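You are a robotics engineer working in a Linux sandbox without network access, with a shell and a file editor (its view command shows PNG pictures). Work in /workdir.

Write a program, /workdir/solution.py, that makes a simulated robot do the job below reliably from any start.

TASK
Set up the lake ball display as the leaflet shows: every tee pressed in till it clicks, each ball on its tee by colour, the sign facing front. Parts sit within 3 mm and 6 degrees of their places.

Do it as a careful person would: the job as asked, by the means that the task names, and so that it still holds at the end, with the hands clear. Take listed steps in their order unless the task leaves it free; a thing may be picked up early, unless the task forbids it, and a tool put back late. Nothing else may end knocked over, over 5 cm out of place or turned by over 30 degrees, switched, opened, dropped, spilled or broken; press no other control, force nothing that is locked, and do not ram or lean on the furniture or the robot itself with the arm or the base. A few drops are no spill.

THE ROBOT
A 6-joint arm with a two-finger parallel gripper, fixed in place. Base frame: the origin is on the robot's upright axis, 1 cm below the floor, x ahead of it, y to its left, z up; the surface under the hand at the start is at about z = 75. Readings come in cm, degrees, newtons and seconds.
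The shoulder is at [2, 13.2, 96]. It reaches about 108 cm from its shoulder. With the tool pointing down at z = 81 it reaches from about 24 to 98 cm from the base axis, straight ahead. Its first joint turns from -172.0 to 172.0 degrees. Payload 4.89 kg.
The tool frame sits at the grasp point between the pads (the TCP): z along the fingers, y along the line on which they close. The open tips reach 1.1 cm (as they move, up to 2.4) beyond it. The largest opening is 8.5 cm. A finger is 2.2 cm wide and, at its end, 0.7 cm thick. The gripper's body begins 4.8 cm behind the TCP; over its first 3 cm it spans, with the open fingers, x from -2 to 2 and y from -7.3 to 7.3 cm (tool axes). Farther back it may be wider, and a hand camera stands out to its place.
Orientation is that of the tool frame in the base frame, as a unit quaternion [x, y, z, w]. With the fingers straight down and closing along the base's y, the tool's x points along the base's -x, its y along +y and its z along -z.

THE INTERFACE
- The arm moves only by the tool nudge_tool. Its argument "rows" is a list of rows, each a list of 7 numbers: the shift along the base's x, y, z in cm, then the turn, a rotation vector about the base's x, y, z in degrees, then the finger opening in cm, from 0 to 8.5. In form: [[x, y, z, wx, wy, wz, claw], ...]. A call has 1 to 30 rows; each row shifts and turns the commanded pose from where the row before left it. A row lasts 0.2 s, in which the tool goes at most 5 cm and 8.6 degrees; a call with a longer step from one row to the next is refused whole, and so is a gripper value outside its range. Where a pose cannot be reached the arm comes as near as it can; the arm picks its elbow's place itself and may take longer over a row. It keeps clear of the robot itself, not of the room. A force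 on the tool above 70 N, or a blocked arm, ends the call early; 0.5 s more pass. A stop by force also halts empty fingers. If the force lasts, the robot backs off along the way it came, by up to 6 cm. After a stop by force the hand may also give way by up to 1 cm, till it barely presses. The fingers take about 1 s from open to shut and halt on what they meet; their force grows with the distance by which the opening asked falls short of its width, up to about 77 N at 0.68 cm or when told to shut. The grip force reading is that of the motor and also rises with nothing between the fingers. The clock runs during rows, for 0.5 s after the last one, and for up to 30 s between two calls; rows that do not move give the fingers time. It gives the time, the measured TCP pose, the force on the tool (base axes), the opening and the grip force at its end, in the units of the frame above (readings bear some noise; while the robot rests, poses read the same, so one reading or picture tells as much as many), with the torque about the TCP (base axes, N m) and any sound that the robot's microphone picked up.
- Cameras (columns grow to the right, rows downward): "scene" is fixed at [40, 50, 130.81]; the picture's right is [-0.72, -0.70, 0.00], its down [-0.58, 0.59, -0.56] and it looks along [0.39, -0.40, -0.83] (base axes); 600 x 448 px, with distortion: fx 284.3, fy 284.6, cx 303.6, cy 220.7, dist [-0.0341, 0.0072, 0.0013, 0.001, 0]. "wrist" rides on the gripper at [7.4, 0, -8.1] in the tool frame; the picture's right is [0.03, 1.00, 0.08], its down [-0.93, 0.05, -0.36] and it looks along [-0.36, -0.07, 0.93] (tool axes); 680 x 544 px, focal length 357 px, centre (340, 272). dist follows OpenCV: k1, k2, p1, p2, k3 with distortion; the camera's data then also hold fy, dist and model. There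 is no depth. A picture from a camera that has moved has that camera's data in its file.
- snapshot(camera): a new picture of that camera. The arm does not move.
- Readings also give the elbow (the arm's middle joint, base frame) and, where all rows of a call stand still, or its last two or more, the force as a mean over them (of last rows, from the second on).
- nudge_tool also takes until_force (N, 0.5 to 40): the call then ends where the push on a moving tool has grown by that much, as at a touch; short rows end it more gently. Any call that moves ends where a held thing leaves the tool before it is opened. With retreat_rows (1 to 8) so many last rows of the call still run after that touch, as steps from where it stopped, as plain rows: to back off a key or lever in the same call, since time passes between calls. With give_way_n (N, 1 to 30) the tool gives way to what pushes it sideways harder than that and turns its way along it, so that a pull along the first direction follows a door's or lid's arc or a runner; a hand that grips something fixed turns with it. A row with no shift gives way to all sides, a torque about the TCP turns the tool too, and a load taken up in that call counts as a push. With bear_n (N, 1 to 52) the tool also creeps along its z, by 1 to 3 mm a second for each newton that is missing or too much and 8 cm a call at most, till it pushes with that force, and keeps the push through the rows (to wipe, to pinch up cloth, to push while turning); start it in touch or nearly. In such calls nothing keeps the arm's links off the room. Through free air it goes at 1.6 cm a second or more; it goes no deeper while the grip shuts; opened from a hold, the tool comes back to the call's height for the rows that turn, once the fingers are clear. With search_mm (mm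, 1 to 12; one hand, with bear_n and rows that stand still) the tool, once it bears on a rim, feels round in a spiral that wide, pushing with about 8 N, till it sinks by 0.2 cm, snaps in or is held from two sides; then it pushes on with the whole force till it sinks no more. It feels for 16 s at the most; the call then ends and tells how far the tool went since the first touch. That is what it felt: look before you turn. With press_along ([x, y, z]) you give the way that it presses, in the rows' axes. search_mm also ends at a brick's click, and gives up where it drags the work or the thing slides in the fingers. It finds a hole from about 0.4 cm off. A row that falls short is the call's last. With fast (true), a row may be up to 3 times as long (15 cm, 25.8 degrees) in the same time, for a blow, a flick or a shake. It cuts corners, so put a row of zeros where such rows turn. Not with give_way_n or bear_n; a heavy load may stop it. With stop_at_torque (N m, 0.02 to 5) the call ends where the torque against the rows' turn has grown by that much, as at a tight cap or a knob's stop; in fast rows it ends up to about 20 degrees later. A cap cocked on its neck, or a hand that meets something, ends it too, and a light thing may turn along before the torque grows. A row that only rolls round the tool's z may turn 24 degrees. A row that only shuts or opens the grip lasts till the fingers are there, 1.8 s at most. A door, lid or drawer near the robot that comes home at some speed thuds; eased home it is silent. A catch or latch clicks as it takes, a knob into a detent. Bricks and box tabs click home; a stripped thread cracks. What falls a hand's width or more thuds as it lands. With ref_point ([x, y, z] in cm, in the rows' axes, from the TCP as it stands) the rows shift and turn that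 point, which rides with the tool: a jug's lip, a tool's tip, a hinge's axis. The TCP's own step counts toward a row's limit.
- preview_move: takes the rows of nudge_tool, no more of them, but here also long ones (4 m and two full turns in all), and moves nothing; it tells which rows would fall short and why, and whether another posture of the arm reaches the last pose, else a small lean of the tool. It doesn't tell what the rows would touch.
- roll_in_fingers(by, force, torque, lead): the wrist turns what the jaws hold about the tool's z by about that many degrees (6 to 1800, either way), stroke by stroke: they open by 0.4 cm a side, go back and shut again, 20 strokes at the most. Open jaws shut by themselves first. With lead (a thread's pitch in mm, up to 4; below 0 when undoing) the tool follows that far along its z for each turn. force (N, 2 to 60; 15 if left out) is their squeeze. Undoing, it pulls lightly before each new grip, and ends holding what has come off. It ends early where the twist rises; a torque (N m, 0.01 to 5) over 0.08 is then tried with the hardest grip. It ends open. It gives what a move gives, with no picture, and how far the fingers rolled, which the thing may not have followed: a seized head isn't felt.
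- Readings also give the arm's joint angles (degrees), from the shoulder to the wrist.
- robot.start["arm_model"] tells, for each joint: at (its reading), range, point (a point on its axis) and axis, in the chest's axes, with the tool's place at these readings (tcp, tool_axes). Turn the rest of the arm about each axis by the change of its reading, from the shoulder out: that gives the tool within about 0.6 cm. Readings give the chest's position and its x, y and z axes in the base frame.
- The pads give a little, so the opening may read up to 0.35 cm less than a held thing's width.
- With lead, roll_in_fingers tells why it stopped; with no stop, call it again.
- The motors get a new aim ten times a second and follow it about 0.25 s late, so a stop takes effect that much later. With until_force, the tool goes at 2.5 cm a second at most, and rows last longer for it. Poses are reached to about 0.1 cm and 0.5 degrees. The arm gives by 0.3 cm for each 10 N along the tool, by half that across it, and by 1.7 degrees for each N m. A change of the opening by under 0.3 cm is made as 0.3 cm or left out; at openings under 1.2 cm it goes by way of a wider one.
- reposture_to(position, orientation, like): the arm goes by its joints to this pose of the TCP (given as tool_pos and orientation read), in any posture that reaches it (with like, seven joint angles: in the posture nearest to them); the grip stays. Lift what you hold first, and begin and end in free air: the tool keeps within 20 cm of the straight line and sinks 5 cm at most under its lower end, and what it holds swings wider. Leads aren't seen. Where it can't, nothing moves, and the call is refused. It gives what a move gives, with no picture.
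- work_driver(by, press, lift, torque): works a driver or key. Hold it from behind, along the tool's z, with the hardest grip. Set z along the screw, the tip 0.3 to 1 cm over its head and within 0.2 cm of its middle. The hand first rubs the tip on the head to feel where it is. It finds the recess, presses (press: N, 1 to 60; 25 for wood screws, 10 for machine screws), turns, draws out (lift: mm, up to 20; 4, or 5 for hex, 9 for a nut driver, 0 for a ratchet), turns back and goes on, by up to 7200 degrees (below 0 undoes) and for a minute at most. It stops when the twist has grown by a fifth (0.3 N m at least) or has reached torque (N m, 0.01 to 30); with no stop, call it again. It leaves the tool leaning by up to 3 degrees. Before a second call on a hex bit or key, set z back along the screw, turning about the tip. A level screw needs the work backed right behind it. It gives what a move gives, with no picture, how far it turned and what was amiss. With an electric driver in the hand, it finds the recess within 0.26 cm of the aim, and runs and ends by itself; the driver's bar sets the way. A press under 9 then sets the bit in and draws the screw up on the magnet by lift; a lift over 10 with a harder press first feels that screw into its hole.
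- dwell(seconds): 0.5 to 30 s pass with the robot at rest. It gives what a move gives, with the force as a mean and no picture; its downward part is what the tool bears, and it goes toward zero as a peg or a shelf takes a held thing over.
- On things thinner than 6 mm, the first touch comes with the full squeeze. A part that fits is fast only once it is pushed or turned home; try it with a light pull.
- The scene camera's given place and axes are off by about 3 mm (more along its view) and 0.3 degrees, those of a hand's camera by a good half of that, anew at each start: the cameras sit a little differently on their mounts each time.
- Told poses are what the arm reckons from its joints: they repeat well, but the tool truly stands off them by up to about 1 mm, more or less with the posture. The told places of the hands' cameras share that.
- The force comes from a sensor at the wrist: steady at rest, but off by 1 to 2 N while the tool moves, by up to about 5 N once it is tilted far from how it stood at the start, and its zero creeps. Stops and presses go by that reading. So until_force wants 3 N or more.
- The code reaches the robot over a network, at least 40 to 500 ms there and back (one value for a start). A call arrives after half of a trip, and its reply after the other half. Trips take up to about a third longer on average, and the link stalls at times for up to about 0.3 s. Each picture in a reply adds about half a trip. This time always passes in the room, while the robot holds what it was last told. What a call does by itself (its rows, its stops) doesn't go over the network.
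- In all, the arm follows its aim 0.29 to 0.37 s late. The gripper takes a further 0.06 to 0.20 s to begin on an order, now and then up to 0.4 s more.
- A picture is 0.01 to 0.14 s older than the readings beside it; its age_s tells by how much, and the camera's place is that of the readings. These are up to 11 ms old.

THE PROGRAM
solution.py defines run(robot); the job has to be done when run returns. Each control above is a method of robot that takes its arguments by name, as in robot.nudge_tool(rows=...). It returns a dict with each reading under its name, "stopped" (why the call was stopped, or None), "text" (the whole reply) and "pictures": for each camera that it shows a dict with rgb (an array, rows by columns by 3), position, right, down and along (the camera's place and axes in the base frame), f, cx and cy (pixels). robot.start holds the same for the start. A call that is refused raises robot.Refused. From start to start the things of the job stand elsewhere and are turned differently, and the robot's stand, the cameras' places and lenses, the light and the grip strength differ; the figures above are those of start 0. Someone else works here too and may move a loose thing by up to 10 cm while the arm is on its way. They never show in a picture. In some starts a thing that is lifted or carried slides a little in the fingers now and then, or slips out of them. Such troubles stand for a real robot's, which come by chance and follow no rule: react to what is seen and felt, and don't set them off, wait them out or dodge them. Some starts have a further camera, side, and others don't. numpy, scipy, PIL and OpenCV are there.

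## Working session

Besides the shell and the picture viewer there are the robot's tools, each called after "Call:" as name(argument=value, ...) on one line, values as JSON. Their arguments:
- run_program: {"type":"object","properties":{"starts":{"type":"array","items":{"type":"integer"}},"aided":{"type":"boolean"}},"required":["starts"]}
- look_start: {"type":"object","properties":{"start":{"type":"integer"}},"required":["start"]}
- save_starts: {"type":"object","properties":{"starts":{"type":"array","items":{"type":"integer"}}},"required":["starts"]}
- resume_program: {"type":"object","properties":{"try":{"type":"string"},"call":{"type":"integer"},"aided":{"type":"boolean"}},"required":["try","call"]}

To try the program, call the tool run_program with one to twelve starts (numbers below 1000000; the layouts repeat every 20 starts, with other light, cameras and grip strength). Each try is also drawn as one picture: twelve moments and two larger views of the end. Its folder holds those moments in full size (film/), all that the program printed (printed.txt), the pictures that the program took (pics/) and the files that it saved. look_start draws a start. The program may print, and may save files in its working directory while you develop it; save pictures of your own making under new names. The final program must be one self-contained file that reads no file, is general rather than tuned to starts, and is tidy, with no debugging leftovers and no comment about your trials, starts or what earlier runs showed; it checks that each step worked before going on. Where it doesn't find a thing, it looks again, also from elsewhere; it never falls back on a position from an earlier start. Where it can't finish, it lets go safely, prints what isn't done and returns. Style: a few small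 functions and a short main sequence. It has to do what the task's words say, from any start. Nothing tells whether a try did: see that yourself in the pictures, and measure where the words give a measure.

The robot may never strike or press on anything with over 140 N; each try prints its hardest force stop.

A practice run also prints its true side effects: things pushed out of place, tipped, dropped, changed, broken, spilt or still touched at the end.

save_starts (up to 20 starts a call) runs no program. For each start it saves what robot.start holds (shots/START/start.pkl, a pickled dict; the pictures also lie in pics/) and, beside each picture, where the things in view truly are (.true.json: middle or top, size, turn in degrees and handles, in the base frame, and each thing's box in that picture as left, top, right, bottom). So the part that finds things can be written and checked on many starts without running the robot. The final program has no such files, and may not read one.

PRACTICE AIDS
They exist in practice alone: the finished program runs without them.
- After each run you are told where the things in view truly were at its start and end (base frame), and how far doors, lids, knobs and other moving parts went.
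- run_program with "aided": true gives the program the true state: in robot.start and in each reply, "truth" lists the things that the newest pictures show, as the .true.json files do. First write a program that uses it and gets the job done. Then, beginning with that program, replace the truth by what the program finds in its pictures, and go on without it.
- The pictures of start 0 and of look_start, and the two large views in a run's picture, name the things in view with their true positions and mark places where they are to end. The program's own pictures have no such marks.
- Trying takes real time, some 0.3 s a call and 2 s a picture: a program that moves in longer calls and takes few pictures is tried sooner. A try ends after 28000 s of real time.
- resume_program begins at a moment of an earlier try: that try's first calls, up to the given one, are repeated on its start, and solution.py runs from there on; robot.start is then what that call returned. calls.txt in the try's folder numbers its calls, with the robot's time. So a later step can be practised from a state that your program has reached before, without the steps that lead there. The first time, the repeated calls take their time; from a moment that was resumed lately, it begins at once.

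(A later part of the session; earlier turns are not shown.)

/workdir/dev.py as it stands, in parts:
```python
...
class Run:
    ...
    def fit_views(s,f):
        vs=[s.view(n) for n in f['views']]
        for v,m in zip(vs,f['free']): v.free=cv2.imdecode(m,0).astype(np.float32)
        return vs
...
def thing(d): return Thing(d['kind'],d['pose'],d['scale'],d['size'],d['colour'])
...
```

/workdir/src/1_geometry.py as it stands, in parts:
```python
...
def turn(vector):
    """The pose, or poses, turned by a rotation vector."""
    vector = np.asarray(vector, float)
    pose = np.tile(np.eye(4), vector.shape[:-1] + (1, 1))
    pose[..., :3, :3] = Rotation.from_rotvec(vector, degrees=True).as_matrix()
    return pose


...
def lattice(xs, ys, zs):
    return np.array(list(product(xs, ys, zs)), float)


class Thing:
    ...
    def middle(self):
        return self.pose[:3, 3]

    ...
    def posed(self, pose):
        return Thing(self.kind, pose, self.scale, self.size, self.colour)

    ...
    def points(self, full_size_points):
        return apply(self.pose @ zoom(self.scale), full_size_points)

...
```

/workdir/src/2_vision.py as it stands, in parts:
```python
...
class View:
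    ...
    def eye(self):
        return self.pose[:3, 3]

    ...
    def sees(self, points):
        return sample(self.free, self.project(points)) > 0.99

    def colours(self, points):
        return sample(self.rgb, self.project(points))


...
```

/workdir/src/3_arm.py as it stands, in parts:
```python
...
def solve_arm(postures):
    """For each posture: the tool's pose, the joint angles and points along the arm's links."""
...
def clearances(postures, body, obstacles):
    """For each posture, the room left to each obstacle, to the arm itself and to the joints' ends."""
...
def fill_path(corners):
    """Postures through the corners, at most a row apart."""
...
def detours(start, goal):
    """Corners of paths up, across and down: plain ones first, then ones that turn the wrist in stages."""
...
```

Call:
run_program(starts=[12,14,15,16,17,18,19,111,220,222,223,224], aided=true)

```text
start 12: the program ran to its end; ended at 633 s after 334 calls; force stops 0; side effects: none; picture: runs/018_start12/film.png
truly, at the start (base frame, cm): display base middle [54.5, -2.2, 76.5], turned -74.0 degrees; long step middle [73.8, 6.2, 75.7], turned 99.0 degrees; tall step middle [36.8, -7.0, 76.7], turned 48.0 degrees; sample ball middle [60.0, 31.1, 77.3], turned -90.0 degrees; sample ball middle [65.8, 24.1, 77.3], turned -70.0 degrees; sample ball middle [58.8, 18.2, 77.3], turned -51.0 degrees; sample ball middle [59.4, 24.7, 77.3], turned -21.0 degrees; sample ball middle [65.2, 17.6, 77.3], turned 4.0 degrees; sample ball middle [66.4, 30.5, 77.3], turned 30.0 degrees; sign post middle [67.7, -28.3, 75.4], turned -129.0 degrees; sign post middle [39.8, -42.3, 75.4], turned -128.0 degrees; price sign middle [37.6, -25.1, 76.1], turned -15.0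 degrees; castle tee middle [40.0, 32.8, 76.9], turned 20.0 degrees; castle tee middle [38.2, 29.4, 76.9], turned 26.0 degrees; castle tee middle [36.4, 25.9, 76.9], turned 53.0 degrees; castle tee middle [43.6, 31.0, 76.9], turned 175.0 degrees
truly, at the end (base frame, cm): display base middle [54.5, -2.2, 76.5], turned -74.0 degrees; long step middle [52.9, -2.6, 77.9], turned 106.0 degrees; tall step middle [58.0, -1.1, 78.9], turned 106.0 degrees; sample ball middle [49.9, -11.2, 81.1], turned -95.0 degrees; sample ball middle [47.8, -4.2, 81.1], turned -82.0 degrees; sample ball middle [45.7, 2.9, 81.1], turned -96.0 degrees; sample ball middle [54.0, -6.2, 83.1], turned -21.0 degrees; sample ball middle [51.9, 0.9, 83.1], turned -25.0 degrees; sample ball middle [58.0, -1.1, 85.2], turned 1.0 degrees; sign post middle [64.3, -7.4, 82.5], turned 106.0 degrees; sign post middle [59.8, 7.6, 82.5], turned 107.0 degrees; price sign middle [62.1, 0.0, 89.9], turned -73.0 degrees; sign rest middle [37.7, -25.5, 75.2], turned -44.0 degrees; ball board middle [62.6, 24.4, 75.2], turned -95.0 degrees; leaflet middle [88.7, -2.6, 87.9], turned -94.0 degrees; tee block middle [40.0, 28.5, 75.6], turned -117.0 degrees
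truly, parts that move: cash box lid turns from 0 (shut) to 105 (open) degrees: -0 at the start, -0 to -0 on the way, -0 at the end
The display is set up.

start 14: the program ran to its end; ended at 634 s after 327 calls; force stops 0; side effects: none; picture: runs/018_start14/film.png
truly, at the start (base frame, cm): display base middle [64.3, 19.0, 75.9], turned -91.0 degrees; long step middle [74.6, -6.7, 75.1], turned -90.0 degrees; tall step middle [46.9, 13.2, 76.1], turned 55.0 degrees; sample ball middle [64.9, 52.5, 76.8], turned -100.0 degrees; sample ball middle [70.2, 44.8, 76.8], turned -76.0 degrees; sample ball middle [62.5, 39.5, 76.8], turned -51.0 degrees; sample ball middle [63.7, 46.0, 76.8], turned -26.0 degrees; sample ball middle [69.0, 38.3, 76.8], turned 0.0 degrees; sample ball middle [71.4, 51.3, 76.8], turned 25.0 degrees; sign post middle [70.7, -20.7, 74.8], turned -86.0 degrees; sign post middle [73.2, -28.0, 74.8], turned -80.0 degrees; price sign middle [50.0, -8.7, 75.5], turned -117.0 degrees; castle tee middle [46.9, 52.4, 76.3], turned -152.0 degrees; castle tee middle [46.3, 48.4, 76.3], turned 110.0 degrees; castle tee middle [45.7, 44.5, 76.3], turned -6.0 degrees; castle tee middle [51.1, 51.8, 76.3], turned -62.0 degrees
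truly, at the end (base frame, cm): display base middle [64.3, 19.0, 75.9], turned -91.0 degrees; long step middle [62.5, 19.1, 77.4], turned -91.0 degrees; tall step middle [68.1, 19.0, 78.4], turned 90.0 degrees; sample ball middle [57.1, 19.1, 80.7], turned -116.0 degrees; sample ball middle [57.0, 11.4, 80.7], turned -76.0 degrees; sample ball middle [57.2, 26.8, 80.7], turned -115.0 degrees; sample ball middle [62.5, 15.2, 82.8], turned -41.0 degrees; sample ball middle [62.6, 22.9, 82.8], turned -49.0 degrees; sample ball middle [68.1, 19.0, 84.9], turned -6.0 degrees; sign post middle [72.6, 27.1, 82.1], turned 89.0 degrees; sign post middle [72.5, 10.8, 82.1], turned 90.0 degrees; price sign middle [72.6, 18.9, 89.8], turned -91.0 degrees; castle tee middle [62.6, 22.9, 78.8], turned 177.0 degrees; castle tee middle [68.1, 19.0, 81.0], turned 79.0 degrees; castle tee middle [57.0, 11.4, 76.7], turned -35.0 degrees; castle tee middle [62.5, 15.2, 78.8], turned -46.0 degrees
The display is set up.

start 15: the program ran to its end; ended at 686 s after 340 calls; force stops 0; side effects: none; picture: runs/018_start15/film.png
truly, at the start (base frame, cm): display base middle [65.3, 21.1, 74.9], turned -71.0 degrees; long step middle [65.9, -9.2, 74.1], turned 155.0 degrees; tall step middle [57.4, 0.6, 75.1], turned 2.0 degrees; sample ball middle [68.5, 56.6, 75.7], turned -112.0 degrees; sample ball middle [72.1, 48.0, 75.7], turned -88.0 degrees; sample ball middle [63.5, 44.6, 75.7], turned -64.0 degrees; sample ball middle [66.0, 50.6, 75.7], turned -38.0 degrees; sample ball middle [69.6, 42.0, 75.7], turned -13.0 degrees; sample ball middle [74.6, 54.0, 75.7], turned 13.0 degrees; sign post middle [57.3, -17.7, 73.8], turned -95.0 degrees;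 sign post middle [64.1, -23.1, 73.8], turned -108.0 degrees; price sign middle [41.9, -6.5, 74.6], turned 39.0 degrees; castle tee middle [49.3, 55.4, 75.4], turned 44.0 degrees; castle tee middle [46.6, 52.5, 75.4], turned -132.0 degrees; castle tee middle [44.0, 49.6, 75.4], turned 152.0 degrees; castle tee middle [52.3, 52.6, 75.4], turned 31.0 degrees
truly, at the end (base frame, cm): display base middle [65.3, 21.1, 74.9], turned -71.0 degrees; long step middle [63.7, 20.5, 76.3], turned 109.0 degrees; tall step middle [68.9, 22.3, 77.4], turned 109.0 degrees; sample ball middle [61.2, 11.7, 79.6], turned -123.0 degrees; sample ball middle [58.7, 18.8, 79.6], turned -98.0 degrees; sample ball middle [56.3, 25.9, 79.6], turned -136.0 degrees; sample ball middle [62.5, 24.1, 81.7], turned -60.0 degrees; sample ball middle [65.0, 17.0, 81.7], turned 8.0 degrees; sample ball middle [68.9, 22.3, 83.7], turned -73.0 degrees; sign post middle [70.4, 31.3, 81.0], turned 109.0 degrees; sign post middle [75.6, 16.3, 81.0], turned 109.0 degrees; price sign middle [73.0, 23.8, 88.5], turned -71.0 degrees; castle tee middle [61.2, 11.7, 75.7], turned -57.0 degrees; castle tee middle [62.5, 24.1, 77.8], turned -158.0 degrees; castle tee middle [58.7, 18.8, 75.7], turned 128.0 degrees; castle tee middle [68.9, 22.3, 79.9], turned 5.0 degrees
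The display is set up.

start 16: the program ran to its end; ended at 689 s after 337 calls; force stops 0; side effects: none; picture: runs/018_start16/film.png
truly, at the start (base frame, cm): display base middle [55.7, 3.6, 75.5], turned -87.0 degrees; long step middle [66.9, -25.6, 74.6], turned -21.0 degrees; tall step middle [54.1, -17.3, 75.7], turned -82.0 degrees; sample ball middle [65.5, 41.0, 76.4], turned -89.0 degrees; sample ball middle [72.2, 34.5, 76.4], turned -64.0 degrees; sample ball middle [65.7, 27.8, 76.4], turned -39.0 degrees; sample ball middle [65.6, 34.4, 76.4], turned -14.0 degrees; sample ball middle [72.3, 27.9, 76.4], turned 11.0 degrees; sample ball middle [72.1, 41.1, 76.4], turned 36.0 degrees; sign post middle [58.7, -34.1, 74.3], turned -104.0 degrees; sign post middle [53.7, -44.1, 74.3], turned -130.0 degrees; price sign middle [41.5, -24.2, 75.0], turned -116.0 degrees; castle tee middle [47.4, 37.1, 76.0], turned -88.0 degrees; castle tee middle [49.0, 33.3, 76.0], turned 17.0 degrees; castle tee middle [50.6, 29.4, 76.0], turned 28.0 degrees; castle tee middle [51.4, 38.8, 76.0], turned -117.0 degrees
truly, at the end (base frame, cm): display base middle [55.7, 3.5, 75.5], turned -87.0 degrees; long step middle [53.9, 3.5, 77.0], turned -86.0 degrees; tall step middle [59.7, 3.8, 78.1], turned -87.0 degrees; sample ball middle [48.8, -4.9, 80.5], turned -114.0 degrees; sample ball middle [48.3, 3.1, 80.5], turned -76.0 degrees; sample ball middle [47.8, 11.1, 80.5], turned -94.0 degrees; sample ball middle [54.2, -0.5, 82.7], turned -41.0 degrees; sample ball middle [53.7, 7.5, 82.7], turned -46.0 degrees; sample ball middle [59.7, 3.8, 84.9], turned 65.0 degrees; sign post middle [63.7, 12.5, 81.9], turned 93.0 degrees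; sign post middle [64.8, -4.4, 81.9], turned 93.0 degrees; price sign middle [64.3, 3.9, 90.0], turned -87.0 degrees; castle tee middle [53.7, 7.5, 78.6], turned -159.0 degrees; castle tee middle [48.8, -4.9, 76.4], turned -23.0 degrees; castle tee middle [48.3, 3.1, 76.4], turned -73.0 degrees; castle tee middle [59.7, 3.8, 80.8], turned -128.0 degrees
The display is set up.

start 17: the program ran to its end; ended at 806 s after 354 calls; force stops 0; side effects: none; picture: runs/018_start17/film.png
truly, at the start (base frame, cm): display base middle [52.7, 29.6, 76.7], turned 9.0 degrees; long step middle [49.9, 1.5, 75.9], turned 82.0 degrees; tall step middle [46.8, -23.8, 77.0], turned 77.0 degrees; sample ball middle [38.3, 57.3, 77.6], turned -71.0 degrees; sample ball middle [46.7, 53.2, 77.6], turned -46.0 degrees; sample ball middle [42.7, 44.8, 77.6], turned -21.0 degrees; sample ball middle [40.5, 51.1, 77.6], turned 4.0 degrees; sample ball middle [48.9, 47.0, 77.6], turned 29.0 degrees; sample ball middle [44.6, 59.5, 77.6], turned 54.0 degrees; sign post middle [65.7, 0.7, 75.6], turned -98.0 degrees; sign post middle [69.5, -6.6, 75.6], turned -89.0 degrees; price sign middle [38.7, -2.8, 76.5], turned -76.0 degrees; castle tee middle [25.4, 44.2, 77.2], turned 157.0 degrees; castle tee middle [25.0, 40.3, 77.2], turned 152.0 degrees; castle tee middle [29.5, 43.8, 77.2], turned -81.0 degrees; castle tee middle [29.1, 39.9, 77.2], turned -42.0 degrees
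truly, at the end (base frame, cm): display base middle [52.7, 29.6, 76.7], turned 9.0 degrees; long step middle [53.0, 27.9, 78.2], turned -171.0 degrees; tall step middle [52.1, 33.3, 79.2], turned -171.0 degrees; sample ball middle [61.3, 23.9, 81.5], turned -92.0 degrees; sample ball middle [53.9, 22.6, 81.5], turned -55.0 degrees; sample ball middle [46.4, 21.4, 81.5], turned 3.0 degrees; sample ball middle [56.7, 28.6, 83.5], turned -18.0 degrees; sample ball middle [49.3, 27.3, 83.5], turned -50.0 degrees; sample ball middle [52.1, 33.3, 85.6], turned 93.0 degrees; sign post middle [59.3, 38.9, 82.8], turned -171.0 degrees; sign post middle [43.5, 36.3, 82.8], turned -171.0 degrees; price sign middle [51.3, 37.5, 90.4], turned 9.0 degrees; castle tee middle [49.3, 27.3, 79.6], turned 137.0 degrees; castle tee middle [56.7, 28.6, 79.6], turned 148.0 degrees; castle tee middle [61.3, 23.9, 77.6], turned -49.0 degrees; castle tee middle [52.1, 33.3, 81.7], turned -62.0 degrees
The display is set up.

start 18: the program ran to its end; ended at 389 s after 191 calls; force stops 0; side effects: none; picture: runs/018_start18/film.png
truly, at the start (base frame, cm): display base middle [57.5, 16.2, 75.8], turned -11.0 degrees; long step middle [69.0, -19.1, 75.0], turned 103.0 degrees; tall step middle [37.5, -12.4, 76.1], turned -119.0 degrees; sample ball middle [76.8, 44.9, 76.7], turned -103.0 degrees; sample ball middle [81.8, 37.0, 76.7], turned -78.0 degrees; sample ball middle [73.8, 32.0, 76.7], turned -53.0 degrees; sample ball middle [75.3, 38.5, 76.7], turned -28.0 degrees; sample ball middle [80.3, 30.5, 76.7], turned -3.0 degrees; sample ball middle [83.3, 43.4, 76.7], turned 22.0 degrees; sign post middle [45.4, -27.1, 74.8], turned -99.0 degrees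; sign post middle [59.8, -36.8, 74.8], turned -94.0 degrees; price sign middle [51.5, -13.6, 75.5], turned -110.0 degrees; castle tee middle [64.6, 44.3, 76.3], turned -141.0 degrees; castle tee middle [62.0, 41.4, 76.3], turned 12.0 degrees; castle tee middle [59.3, 38.5, 76.3], turned 32.0 degrees; castle tee middle [67.7, 41.5, 76.3], turned 157.0 degrees
truly, at the end (base frame, cm): display base middle [57.6, 16.3, 75.8], turned -12.0 degrees; long step middle [57.2, 14.6, 77.3], turned 168.0 degrees; tall step middle [58.3, 19.9, 78.3], turned -12.0 degrees; sample ball middle [76.8, 44.9, 76.7], turned -103.0 degrees; sample ball middle [81.8, 37.0, 76.7], turned -78.0 degrees; sample ball middle [73.8, 32.0, 76.7], turned -53.0 degrees; sample ball middle [75.3, 38.5, 76.7], turned -28.0 degrees; sample ball middle [80.3, 30.5, 76.7], turned -3.0 degrees; sample ball middle [83.3, 43.4, 76.7], turned 22.0 degrees; sign post middle [51.3, 25.8, 82.0], turned -11.0 degrees; sign post middle [59.8, -36.8, 74.8], turned -94.0 degrees; price sign middle [51.5, -13.6, 75.5], turned -110.0 degrees; castle tee middle [60.9, 13.9, 78.8], turned -152.0 degrees; castle tee middle [58.3, 19.9, 80.8], turned 0.0 degrees; castle tee middle [48.7, 10.8, 76.7], turned 6.0 degrees; castle tee middle [53.5, 15.4, 78.8], turned 146.0 degrees
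Not done: post 2 is not in place; sign 1 is not in place; ball 1 is not in place; ball 2 is not in place; ball 3 is not in place; ball 4 is not in place; ball 5 is not in place; ball 6 is not in place; stopped because there is no free path

start 19: the program ran to its end; ended at 725 s after 349 calls; force stops 0; side effects: none; picture: runs/018_start19/film.png
truly, at the start (base frame, cm): display base middle [60.7, 17.1, 74.9], turned -78.0 degrees; long step middle [67.1, -3.7, 74.1], turned 1.0 degrees; tall step middle [51.2, -33.8, 75.2], turned 105.0 degrees; sample ball middle [67.8, 57.6, 75.8], turned -84.0 degrees; sample ball middle [75.0, 51.8, 75.8], turned -59.0 degrees; sample ball middle [69.2, 44.5, 75.8], turned -34.0 degrees; sample ball middle [68.5, 51.1, 75.8], turned -9.0 degrees; sample ball middle [75.7, 45.2, 75.8], turned 16.0 degrees; sample ball middle [74.3, 58.3, 75.8], turned 41.0 degrees; sign post middle [60.7, -12.6, 73.9], turned -101.0 degrees; sign post middle [64.6, -24.9, 73.9], turned -80.0 degrees; price sign middle [46.3, -10.6, 74.6], turned 72.0 degrees; castle tee middle [54.1, 48.1, 75.4], turned -90.0 degrees; castle tee middle [54.1, 44.2, 75.4], turned -174.0 degrees; castle tee middle [54.1, 40.3, 75.4], turned 46.0 degrees; castle tee middle [58.2, 48.1, 75.4], turned -19.0 degrees
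truly, at the end (base frame, cm): display base middle [60.7, 17.1, 74.9], turned -78.0 degrees; long step middle [59.1, 16.8, 76.4], turned 102.0 degrees; tall step middle [64.4, 17.9, 77.4], turned 102.0 degrees; sample ball middle [55.4, 8.5, 79.6], turned -87.0 degrees; sample ball middle [53.9, 15.7, 79.6], turned -62.0 degrees; sample ball middle [52.4, 23.0, 79.6], turned -98.0 degrees; sample ball middle [59.9, 13.2, 81.6], turned -27.0 degrees; sample ball middle [58.4, 20.4, 81.6], turned -33.0 degrees; sample ball middle [64.4, 17.9, 83.7], turned 8.0 degrees; sign post middle [70.1, 11.0, 81.0], turned 102.0 degrees; sign post middle [67.0, 26.5, 81.0], turned 102.0 degrees; price sign middle [68.5, 18.8, 88.4], turned -78.0 degrees; castle tee middle [55.4, 8.5, 75.8], turned -122.0 degrees; castle tee middle [53.9, 15.7, 75.8], turned 138.0 degrees; castle tee middle [58.4, 20.4, 77.8], turned -37.0 degrees; castle tee middle [59.9, 13.2, 77.8], turned 55.0 degrees
The display is set up.

start 111: the program ran to its end; ended at 726 s after 357 calls; force stops 0; side effects: none; picture: runs/018_start111/film.png
truly, at the start (base frame, cm): display base middle [63.5, 8.7, 76.3], turned -144.0 degrees; long step middle [72.9, -18.9, 75.5], turned -88.0 degrees; tall step middle [62.9, -22.6, 76.6], turned 101.0 degrees; sample ball middle [67.9, 42.5, 77.3], turned -75.0 degrees; sample ball middle [76.0, 37.9, 77.3], turned -50.0 degrees; sample ball middle [71.4, 29.8, 77.3], turned -25.0 degrees; sample ball middle [69.7, 36.2, 77.3], turned 0.0 degrees; sample ball middle [77.8, 31.5, 77.3], turned 25.0 degrees; sample ball middle [74.3, 44.3, 77.3], turned 50.0 degrees; sign post middle [73.4, -35.7, 75.2], turned -110.0 degrees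; sign post middle [67.1, -42.1, 75.2], turned -116.0 degrees; price sign middle [52.2, -21.6, 75.9], turned -106.0 degrees; castle tee middle [54.4, 35.4, 76.8], turned 164.0 degrees; castle tee middle [48.6, 38.0, 75.0], turned 178.0 degrees; castle tee middle [54.3, 27.2, 76.8], turned -91.0 degrees; castle tee middle [58.7, 35.3, 76.8], turned -97.0 degrees
truly, at the end (base frame, cm): display base middle [63.6, 8.7, 76.3], turned -144.0 degrees; long step middle [62.6, 10.2, 77.9], turned -144.0 degrees; tall step middle [65.8, 5.5, 78.9], turned -144.0 degrees; sample ball middle [59.3, 14.7, 81.3], turned -84.0 degrees; sample ball middle [52.9, 10.2, 81.3], turned -43.0 degrees; sample ball middle [65.7, 19.3, 81.3], turned -94.0 degrees; sample ball middle [65.7, 12.4, 83.4], turned -40.0 degrees; sample ball middle [59.4, 7.9, 83.4], turned 28.0 degrees; sample ball middle [65.8, 5.5, 85.6], turned 25.0 degrees; sign post middle [61.6, -2.9, 82.7], turned -145.0 degrees; sign post middle [75.2, 6.7, 82.7], turned 35.0 degrees; price sign middle [68.5, 2.0, 90.6], turned -145.0 degrees; castle tee middle [65.8, 5.5, 81.5], turned 139.0 degrees; castle tee middle [65.7, 12.4, 79.4], turned 123.0 degrees; castle tee middle [59.3, 14.7, 77.2], turned -115.0 degrees; castle tee middle [59.4, 7.9, 79.4], turned -94.0 degrees
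The display is set up.

start 220: the program ran to its end; ended at 1092 s after 516 calls; force stops 0; side effects: none; picture: runs/018_start220/film.png
truly, at the start (base frame, cm): display base middle [69.7, 15.9, 76.8], turned -115.0 degrees; long step middle [76.9, -13.7, 76.0], turned -141.0 degrees; tall step middle [64.7, -4.4, 77.1], turned 168.0 degrees; sample ball middle [70.6, 51.1, 77.7], turned -64.0 degrees; sample ball middle [79.4, 48.1, 77.7], turned -39.0 degrees; sample ball middle [76.4, 39.2, 77.7], turned -14.0 degrees; sample ball middle [73.5, 45.2, 77.7], turned 11.0 degrees; sample ball middle [82.4, 42.2, 77.7], turned 36.0 degrees; sample ball middle [76.5, 54.0, 77.7], turned 61.0 degrees; sign post middle [55.6, -20.7, 75.7], turned -126.0 degrees; sign post middle [74.8, -32.7, 75.7], turned -63.0 degrees; price sign middle [47.9, -3.4, 76.5], turned 59.0 degrees; castle tee middle [56.2, 51.5, 77.3], turned -64.0 degrees; castle tee middle [55.9, 47.6, 77.3], turned -95.0 degrees; castle tee middle [55.6, 43.6, 77.3], turned 147.0 degrees; castle tee middle [60.4, 51.2, 77.3], turned 4.0 degrees
truly, at the end (base frame, cm): display base middle [69.7, 15.9, 76.8], turned -115.0 degrees; long step middle [68.2, 16.6, 78.3], turned -115.0 degrees; tall step middle [73.2, 14.3, 79.4], turned -115.0 degrees; sample ball middle [66.5, 25.8, 81.6], turned -135.0 degrees; sample ball middle [60.0, 12.1, 81.6], turned -48.0 degrees; sample ball middle [63.3, 18.9, 81.6], turned -6.0 degrees; sample ball middle [69.8, 20.0, 83.7], turned 1.0 degrees; sample ball middle [66.6, 13.1, 83.7], turned 56.0 degrees; sample ball middle [73.2, 14.3, 85.8], turned 51.0 degrees; sign post middle [73.6, 5.1, 83.0], turned 65.0 degrees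; sign post middle [80.6, 19.7, 83.0], turned 65.0 degrees; price sign middle [77.1, 12.3, 90.7], turned -115.0 degrees; castle tee middle [63.3, 18.9, 77.7], turned 0.0 degrees; castle tee middle [60.0, 12.1, 77.7], turned -121.0 degrees; castle tee middle [66.6, 13.1, 79.8], turned 106.0 degrees; castle tee middle [73.2, 14.3, 81.9], turned -22.0 degrees
The display is set up.

start 222: the program ran to its end; ended at 617 s after 331 calls; force stops 0; side effects: none; picture: runs/018_start222/film.png
truly, at the start (base frame, cm): display base middle [51.9, 20.5, 76.9], turned -89.0 degrees; long step middle [32.3, 13.7, 76.1], turned -84.0 degrees; tall step middle [52.9, 0.3, 77.2], turned 177.0 degrees; sample ball middle [43.6, 56.3, 77.9], turned -80.0 degrees; sample ball middle [51.3, 51.0, 77.9], turned -55.0 degrees; sample ball middle [46.0, 43.3, 77.9], turned -30.0 degrees; sample ball middle [44.8, 49.8, 77.9], turned -5.0 degrees; sample ball middle [52.5, 44.5, 77.9], turned 20.0 degrees; sample ball middle [50.1, 57.5, 77.9], turned 45.0 degrees; sign post middle [62.7, -12.0, 75.8], turned -72.0 degrees; sign post middle [56.7, -6.8, 75.8], turned -63.0 degrees; price sign middle [39.8, -9.7, 76.5], turned 66.0 degrees; castle tee middle [31.3, 51.7, 77.4], turned -121.0 degrees; castle tee middle [31.2, 47.5, 77.4], turned -86.0 degrees; castle tee middle [31.2, 43.3, 77.4], turned -62.0 degrees; castle tee middle [35.7, 51.6, 77.4], turned -54.0 degrees
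truly, at the end (base frame, cm): display base middle [52.0, 20.5, 76.9], turned -89.0 degrees; long step middle [50.1, 20.5, 78.5], turned -89.0 degrees; tall step middle [55.9, 20.6, 79.6], turned -89.0 degrees; sample ball middle [44.6, 12.3, 82.0], turned -93.0 degrees; sample ball middle [44.5, 20.3, 82.0], turned -64.0 degrees; sample ball middle [44.3, 28.3, 82.0], turned -120.0 degrees; sample ball middle [50.0, 24.5, 84.2], turned -19.0 degrees; sample ball middle [50.2, 16.5, 84.2], turned -67.0 degrees; sample ball middle [55.9, 20.6, 86.4], turned 59.0 degrees; sign post middle [60.8, 12.2, 83.4], turned 91.0 degrees; sign post middle [60.4, 29.2, 83.4], turned 91.0 degrees; price sign middle [60.6, 20.6, 91.5], turned 91.0 degrees; castle tee middle [55.9, 20.6, 82.2], turned -165.0 degrees; castle tee middle [50.0, 24.5, 80.0], turned -143.0 degrees; castle tee middle [44.5, 20.3, 77.8], turned -91.0 degrees; castle tee middle [50.2, 16.5, 80.0], turned 24.0 degrees
The display is set up.

start 223: the program ran to its end; ended at 689 s after 347 calls; force stops 0; side effects: none; picture: runs/018_start223/film.png
truly, at the start (base frame, cm): display base middle [64.5, 18.9, 76.7], turned -11.0 degrees; long step middle [82.7, -0.6, 75.9], turned 55.0 degrees; tall step middle [68.7, -5.9, 76.9], turned -65.0 degrees; sample ball middle [58.3, 52.1, 77.6], turned -50.0 degrees; sample ball middle [67.1, 50.3, 77.6], turned -30.0 degrees; sample ball middle [65.6, 41.5, 77.6], turned -11.0 degrees; sample ball middle [62.0, 46.8, 77.6], turned 20.0 degrees; sample ball middle [70.7, 45.1, 77.6], turned 46.0 degrees; sample ball middle [63.4, 55.6, 77.6], turned 69.0 degrees; sign post middle [78.7, -16.4, 75.6], turned -70.0 degrees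; sign post middle [81.9, -24.6, 75.6], turned -84.0 degrees; price sign middle [54.8, -10.2, 76.2], turned 49.0 degrees; castle tee middle [40.9, 44.9, 77.2], turned 116.0 degrees; castle tee middle [43.1, 41.5, 77.2], turned -39.0 degrees; castle tee middle [45.3, 38.1, 77.2], turned 32.0 degrees; castle tee middle [44.4, 47.2, 77.2], turned 110.0 degrees
truly, at the end (base frame, cm): display base middle [64.5, 18.9, 76.7], turned -11.0 degrees; long step middle [64.1, 17.2, 78.2], turned 169.0 degrees; tall step middle [65.3, 22.7, 79.2], turned -11.0 degrees; sample ball middle [70.7, 10.3, 81.6], turned -76.0 degrees; sample ball middle [63.1, 11.8, 81.6], turned -58.0 degrees; sample ball middle [55.5, 13.3, 81.6], turned -83.0 degrees; sample ball middle [60.4, 18.0, 83.7], turned -7.0 degrees; sample ball middle [67.9, 16.5, 83.7], turned 78.0 degrees; sample ball middle [65.3, 22.7, 85.8], turned 72.0 degrees; sign post middle [74.2, 25.5, 83.0], turned 169.0 degrees; sign post middle [58.1, 28.7, 83.0], turned 169.0 degrees; price sign middle [66.2, 27.1, 90.8], turned -11.0 degrees; castle tee middle [63.1, 11.8, 77.6], turned 118.0 degrees; castle tee middle [60.4, 18.0, 79.7], turned -67.0 degrees; castle tee middle [67.9, 16.5, 79.7], turned 37.0 degrees; castle tee middle [70.7, 10.3, 77.6], turned 68.0 degrees
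The display is set up.

start 224: the program ran to its end; ended at 640 s after 327 calls; force stops 0; side effects: none; picture: runs/018_start224/film.png
truly, at the start (base frame, cm): display base middle [54.6, 24.7, 76.1], turned 21.0 degrees; long step middle [83.8, -1.2, 75.3], turned -178.0 degrees; tall step middle [75.5, 20.1, 76.4], turned 96.0 degrees; sample ball middle [64.5, 60.2, 76.9], turned -73.0 degrees; sample ball middle [72.4, 55.5, 76.9], turned -50.0 degrees; sample ball middle [67.9, 47.5, 76.9], turned -26.0 degrees; sample ball middle [66.2, 53.8, 76.9], turned 0.0 degrees; sample ball middle [74.1, 49.2, 76.9], turned 23.0 degrees; sample ball middle [70.8, 61.8, 76.9], turned 52.0 degrees; sign post middle [71.3, -13.5, 75.1], turned -80.0 degrees; sign post middle [75.3, -19.4, 75.1], turned -89.0 degrees; price sign middle [49.8, -10.5, 75.7], turned 76.0 degrees; castle tee middle [40.1, 50.9, 76.6], turned 48.0 degrees; castle tee middle [38.6, 45.8, 76.6], turned 44.0 degrees; castle tee middle [41.2, 43.2, 76.6], turned -82.0 degrees; castle tee middle [44.1, 51.5, 76.6], turned -44.0 degrees
truly, at the end (base frame, cm): display base middle [54.5, 24.7, 76.1], turned 21.0 degrees; long step middle [55.1, 23.1, 77.6], turned -159.0 degrees; tall step middle [53.1, 28.1, 78.6], turned 22.0 degrees; sample ball middle [50.1, 15.5, 80.8], turned -141.0 degrees; sample ball middle [63.9, 20.9, 80.8], turned -45.0 degrees; sample ball middle [57.0, 18.2, 80.8], turned -34.0 degrees; sample ball middle [51.7, 21.7, 82.8], turned -39.0 degrees; sample ball middle [58.5, 24.4, 82.8], turned 11.0 degrees; sample ball middle [53.1, 28.1, 84.8], turned 74.0 degrees; sign post middle [58.9, 35.0, 82.1], turned 21.0 degrees; sign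 post middle [44.3, 29.2, 82.1], turned 22.0 degrees; price sign middle [51.6, 32.1, 89.6], turned 22.0 degrees; castle tee middle [63.9, 20.9, 77.0], turned 7.0 degrees; castle tee middle [57.0, 18.2, 77.0], turned -121.0 degrees; castle tee middle [58.5, 24.4, 79.0], turned -83.0 degrees; castle tee middle [53.1, 28.1, 81.0], turned -9.0 degrees
The display is set up.
```

```bash
cd /workdir && python rep.py 018; grep "sign\|centre\|lying" runs/018_start222/log.txt | cut -c1-200; grep -h centre runs/018*/log.txt; n=$(grep "examined sign" runs/018_start222/log.txt | sed 's/\[\([0-9]*\)\].*/\1/'); python dev.py 018_start222 $((n-2)) $n $((n+3)) -1
```

```text
018_start111 grip 19 lo1 ta2 te1/26 te1/25 te1/27 te1/26 te1/27 te1/26 po1 po1 si1cc ba1 ba1 ba1 ba1 ba1 ba1 [357] cpu 38.09
     [216] examined sign 0  []
     [216] SETBACK fit ('sign', 0) it is not to be seen
018_start12 grip 53 lo1 ta1 te1/49 te1/40 te1/48 te1/38 te1/41 te1/27 po3 po1 si1c ba1 ba1 ba1 ba1 ba1 ba1 [334] cpu 31.86
018_start14 grip 32 lo1 ta1 te1/36 te1/37 te1/37 te1/38 te1/48 te1/37 po1 po1 si1c ba1 ba1 ba1 ba1 ba1 ba1 [327] cpu 31.45
018_start15 grip 36 lo4 ta1 te1/37 te1/37 te1/25 te1/27 te1/26 te1/26 po2 po1 si1c ba1 ba1 ba1 ba1 ba1 ba1 [340] cpu 28.95
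018_start16 grip 39 lo1 ta1 te1/38 te1/37 te1/40 te1/27 te1/48 te1/27 po1 po3 si1c ba1 ba1 ba1 ba1 ba1 ba1 [337] cpu 35.58
     [195] in hand 0.77 [-0.05  0.01  0.32] [-0.04 -0.67 -0.01] 0.35 po
018_start17 grip 24 lo1 ta1 te1/46 te1/49 te1/48 te1/50 te1/47 te1/36 po1 po1 si1c ba1 ba1 ba1 ba1 ba1 ba1 [354] cpu 35.77
     [28] in hand 0.76 [-0.05 -0.02  0.8 ] [-0.07 -0.17 -0.06] 0.83 lo
     [227] examined sign 0  []
     [227] SETBACK fit ('sign', 0) it is not to be seen
018_start18 grip 24 lo1 ta1 te1/27 te1/25 te1/24 te1/26 te1/28 te1/27 po1 [191] cpu 36.63
     [191] SETBACK examine post [ 59.76 -36.79  74.77]
     [191] SETBACK fit ('post', 1) it is not to be seen
     [191] SETBACK fit ('post', 1) there is no free path
     [191] SETBACK fit ('post', 1) there is no free path
     [191] SETBACK fit ('post', 1) there is no free path
     [191] SETBACK fit ('post', 1) there is no free path
     [191] SETBACK fit ('post', 1) there is no free path
018_start19 grip 44 lo1 ta1 te1/24 te1/26 te1/25 te1/25 te1/26 te1/25 po1 po2 si2c ba1 ba1 ba1 ba1 ba1 ba1 [349] cpu 46.98
     [52] SETBACK fit ('tee', 0) there is no room to grip it
018_start220 grip 45 lo0 lo1 ta0 ta1 te1/45 te1/43 te1/46 te1/23 te1/48 te1/47 po1 po0 po1 si11cc ba1 ba1 ba1 ba1 ba1 ba1 [516] cpu 97.69
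     [26] !! stopped in row 6: the held thing left the tool; the commanded pose is now the measured one
     [26] SETBACK fit ('long step', 0) it slipped out of the fingers
     [63] !! stopped in row 5: the held thing left the tool; the commanded pose is now the measured one
     [63] SETBACK fit ('tall step', 0) it slipped out of the fingers
     [232] SETBACK fit ('post', 0) it is not to be seen
     [266] SETBACK fit ('post', 1) it is not to be seen
     [289] SETBACK fit ('post', 1) it is no longer where it was
     [306] SETBACK fit ('post', 1) it is not to be seen
     [346] examined sign 0  []
     [346] SETBACK fit ('sign', 0) it is not to be seen
018_start222 grip 47 lo1 ta1 te1/36 te1/38 te1/39 te1/26 te1/39 te1/49 po1 po1 si1c ba1 ba1 ba1 ba1 ba1 ba1 [331] cpu 27.83
018_start223 grip 50 lo2 ta1 te1/24 te1/9 te1/22 te1/28 te1/23 te1/24 po0 po1 po1 si1c ba1 ba1 ba1 ba1 ba1 ba1 [347] cpu 38.33
     [184] SETBACK fit ('post', 0) the fingers met something
018_start224 grip 55 lo1 ta1 te1/24 te1/48 te1/37 te1/26 te1/25 te1/36 po1 po1 si1c ba1 ba1 ba1 ba1 ba1 ba1 [327] cpu 32.73
[186] lying 0.97 0.96 [-0.02 -0.03 -0.08] [0.21 0.15 0.33]
[204] lying 0.87 0.95 [-0.01  0.   -0.05] [0.18 0.27 0.03]
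[223] lying 0.93 0.94 [-0.01 -0.01 -0.01] [-0.07 -0.68 -0.01]
[223] examined sign 1 [39.84 -9.63 76.43] [-0.0]
[223] grip sign 8.75 [ 2.23 -1.22  0.  ] [-0.26  0.97 -0.  ] [ 38.94 -11.68  77.65   7.26  76.84  60.76]
[242] centre 0.92 [ 0.05  0.03 -0.  ] 0
[243] check ('sign', 0) [(0.9, array([ 0.07, -0.01, -0.03]))]
[331] check ('sign', 0) [(0.93, array([ 0.12, -0.06, -0.08])), (0.91, array([ 0.06, -0.03, -0.04]))]
[256] centre 0.93 [ 0.48 -0.04 -0.02] 0
[268] centre 0.94 [-0.01 -0.02 -0.04] 0
[245] centre 0.93 [0.12 0.   0.02] 0.6
[238] centre 0.93 [ 0.02  0.07 -0.09] 0
[251] centre 0.93 [-0.1   0.05 -0.01] 0.73
[248] centre 0.92 [ 0.14  0.01 -0.  ] 0
[265] centre 0.88 [-0.08 -0.04  0.02] 0.57
[260] centre 0.91 [-0.01 -0.02 -0.03] 0
[415] centre 0.94 [-0.45  0.01  0.  ] 0
[427] centre 0.94 [0.07 0.04 0.03] 0
[242] centre 0.92 [ 0.05  0.03 -0.  ] 0
[258] centre 0.94 [0.06 0.02 0.03] 0.84
[238] centre 0.94 [ 0.04  0.08 -0.06] 0.51
```

View /workdir/v/a.png

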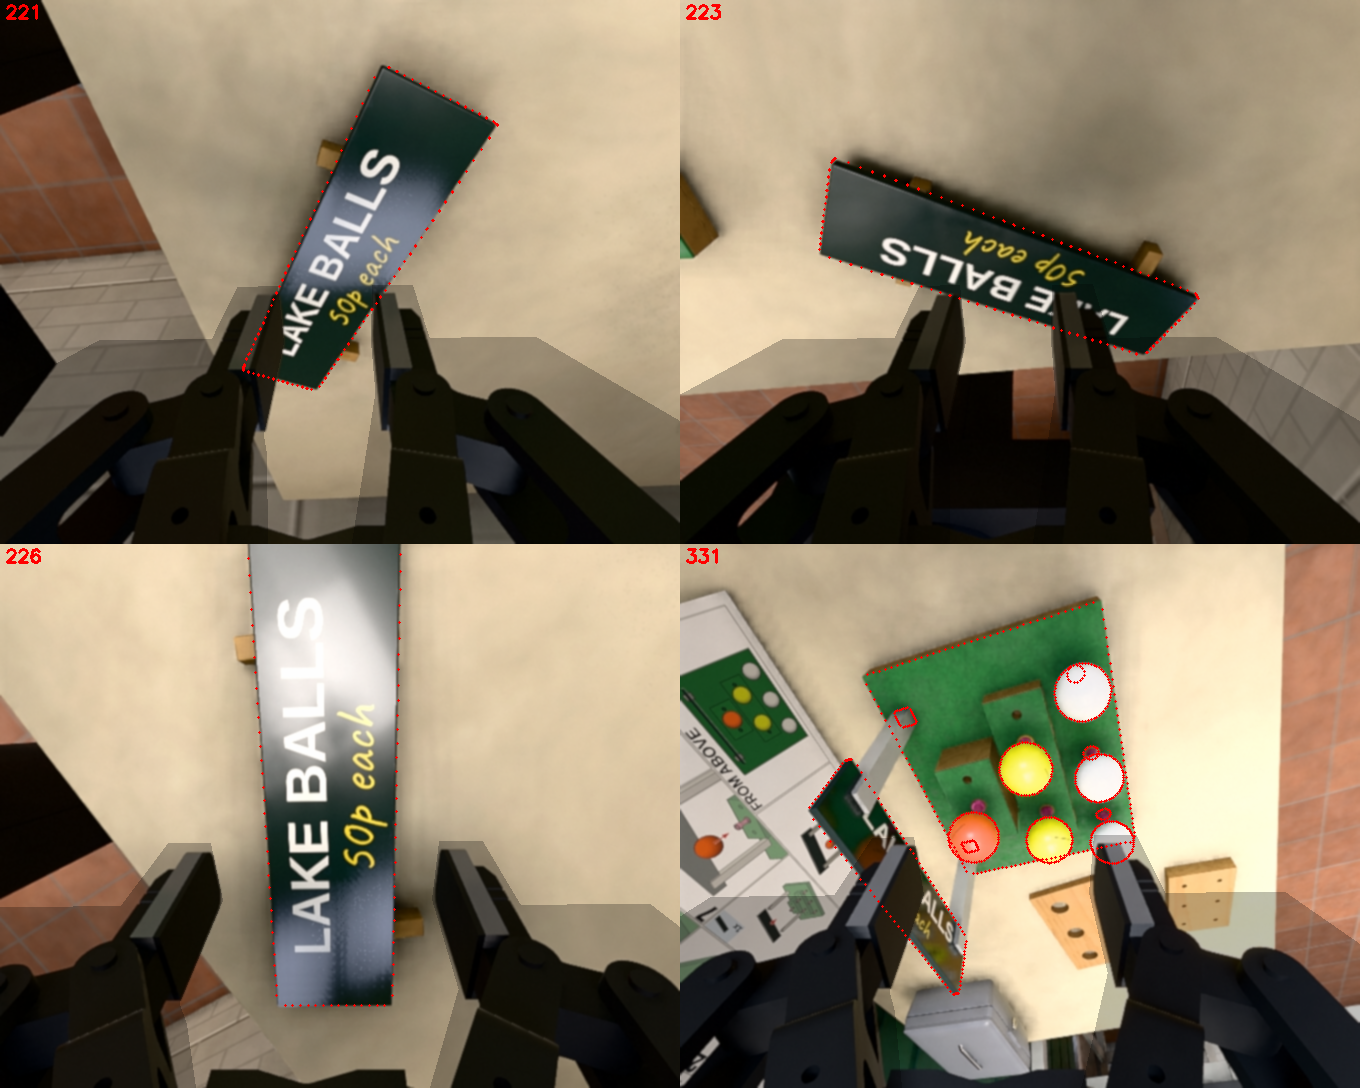

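```bash
cd /workdir && cat > t.py <<'E'
from dev import *
def tc(sign,views,xs):
    out=[]
    for x in xs:
        title = sign.points(lattice(x, [-sign.size[1]/2], np.linspace(0.4, 1.6, 5)))
        for view in views:
            blue, seen = view.colours(title)[:, 2], view.sees(title)
            if (view.eye-sign.middle)@sign.pose[:3,1]<0: out.append(np.abs(blue[5:] - blue[:-5])[seen[5:] & seen[:-5]])
    s=np.concatenate(out+[[]]); return s.sum()/max(len(s),100)/40
for d in sorted(glob.glob('runs/01[78]*')):
    r=Run(d[5:]); seen=set(); o=[]
    for f in r.fits[::-1]:
        if f['thing']['kind']=='sign' and len(f['views'])==2 and f['views'][1]-f['views'][0] in(2,3,4) and f['call']==f['views'][1] and f['call'] not in seen and f['quality']>.5:
            seen.add(f['call']); s=thing(f['thing']).posed(f['pose']); vs=r.fit_views(f)
            a=[[tc(s.posed(s.pose@w),vs,xs) for w in (np.eye(4),turn(Y*180))] for xs in ([np.linspace(-7.3,7.3,120)],[np.linspace(-7.3,-4.3,25),np.linspace(4.3,7.3,25)])]
            o.append(('S' if s.middle[2]>85 else 'L')+str(np.array(a).ravel()))
    print(d[5:],*o[::-1])
E
python t.py; python - <<'E'
import os; os.chdir('/workdir')
from dev import *
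r=Run('018_start18')
c,start,goal,body,obs=r.dev['routes'][0]; obs=[thing(t) for t in obs]
print(start,goal,solve_arm(np.array([start,goal]))[1]); names=[o.kind for o in obs]+['own']+list('123456')
room=clearances(np.array([start,goal]),body,obs); print([(n,a) for n,a in zip(names,room.T) if a.min()<2])
least=np.minimum(room.min(0)-.1,.8)
from collections import Counter; C=Counter()
for g in detours(start,goal):
    for cs in g:
        p=fill_path(np.array(cs)); R=clearances(p,body,obs); bad=R<=least
        C[tuple((names[j],int(bad[:,j].argmax())) for j in np.nonzero(bad.any(0))[0])]+=1
print(C.most_common(12))
E
grep "grip post" runs/018_start18/log.txt
```

```text
017_start1 L[0.19 0.69 0.04 0.6 ]
017_start111
017_start13 L[0.16 0.64 0.07 0.62]
017_start7 L[0.79 0.19 0.77 0.01]
018_start111 L[0.2  0.88 0.04 1.03] L[0.24 0.97 0.02 0.92] S[0.67 0.14 0.6  0.03] S[0.68 0.15 0.6  0.02]
018_start12 L[0.16 0.65 0.03 0.65] S[0.64 0.09 0.6  0.03]
018_start14 L[0.16 0.64 0.05 0.64] S[0.67 0.12 0.65 0.02]
018_start15 L[0.68 0.16 0.72 0.03] S[0.77 0.13 0.72 0.02]
018_start16 L[0.19 0.73 0.05 0.74] S[0.75 0.11 0.74 0.03]
018_start17 L[0.14 0.62 0.03 0.68] L[0.11 0.58 0.02 0.62] S[0.6  0.1  0.6  0.05]
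018_start18
018_start19 L[0.79 0.19 0.76 0.01] S[0.79 0.14 0.77 0.02]
018_start220 L[0.73 0.16 0.77 0.03] L[0.63 0.15 0.69 0.06] S[0.56 0.09 0.54 0.06] S[0.53 0.08 0.51 0.03]
018_start222 L[0.72 0.16 0.75 0.03] S[0.14 0.63 0.03 0.59]
018_start223 L[0.53 0.19 0.51 0.04] S[0.81 0.16 0.83 0.07]
018_start224 L[0.6  0.1  0.63 0.01] S[0.49 0.07 0.48 0.02]
[ 52.74  32.68  83.51  70.4  129.7  -13.  ] [ 55.99 -34.47  85.58 -11.2   82.85 -18.43] [[ 37.03  59.42  58.64  47.67 129.7  -13.  ]
 [-50.27  22.88 112.64 146.72  82.85 -18.43]]
[('own', array([1.75, 7.5 ]))]
[((('own', 3),), 100), ((('own', 2),), 22), ((('post', 3),), 17), ((('post', 4),), 17), ((('post', 4), ('own', 2)), 7), ((('card', 12), ('post', 3)), 6), ((('card', 14), ('post', 4)), 6), ((('post', 5),), 6), ((('post', 2),), 4), ((('card', 15), ('post', 5), ('own', 2)), 4), ((('post', 5), ('own', 2)), 4), ((('card', 17), ('own', 2)), 4)]
[176] grip post 3.18 [0.   2.3  0.35] [-0.   -0.97 -0.26] [ 45.01 -27.04  77.07 -10.04  78.79 -47.67]
```

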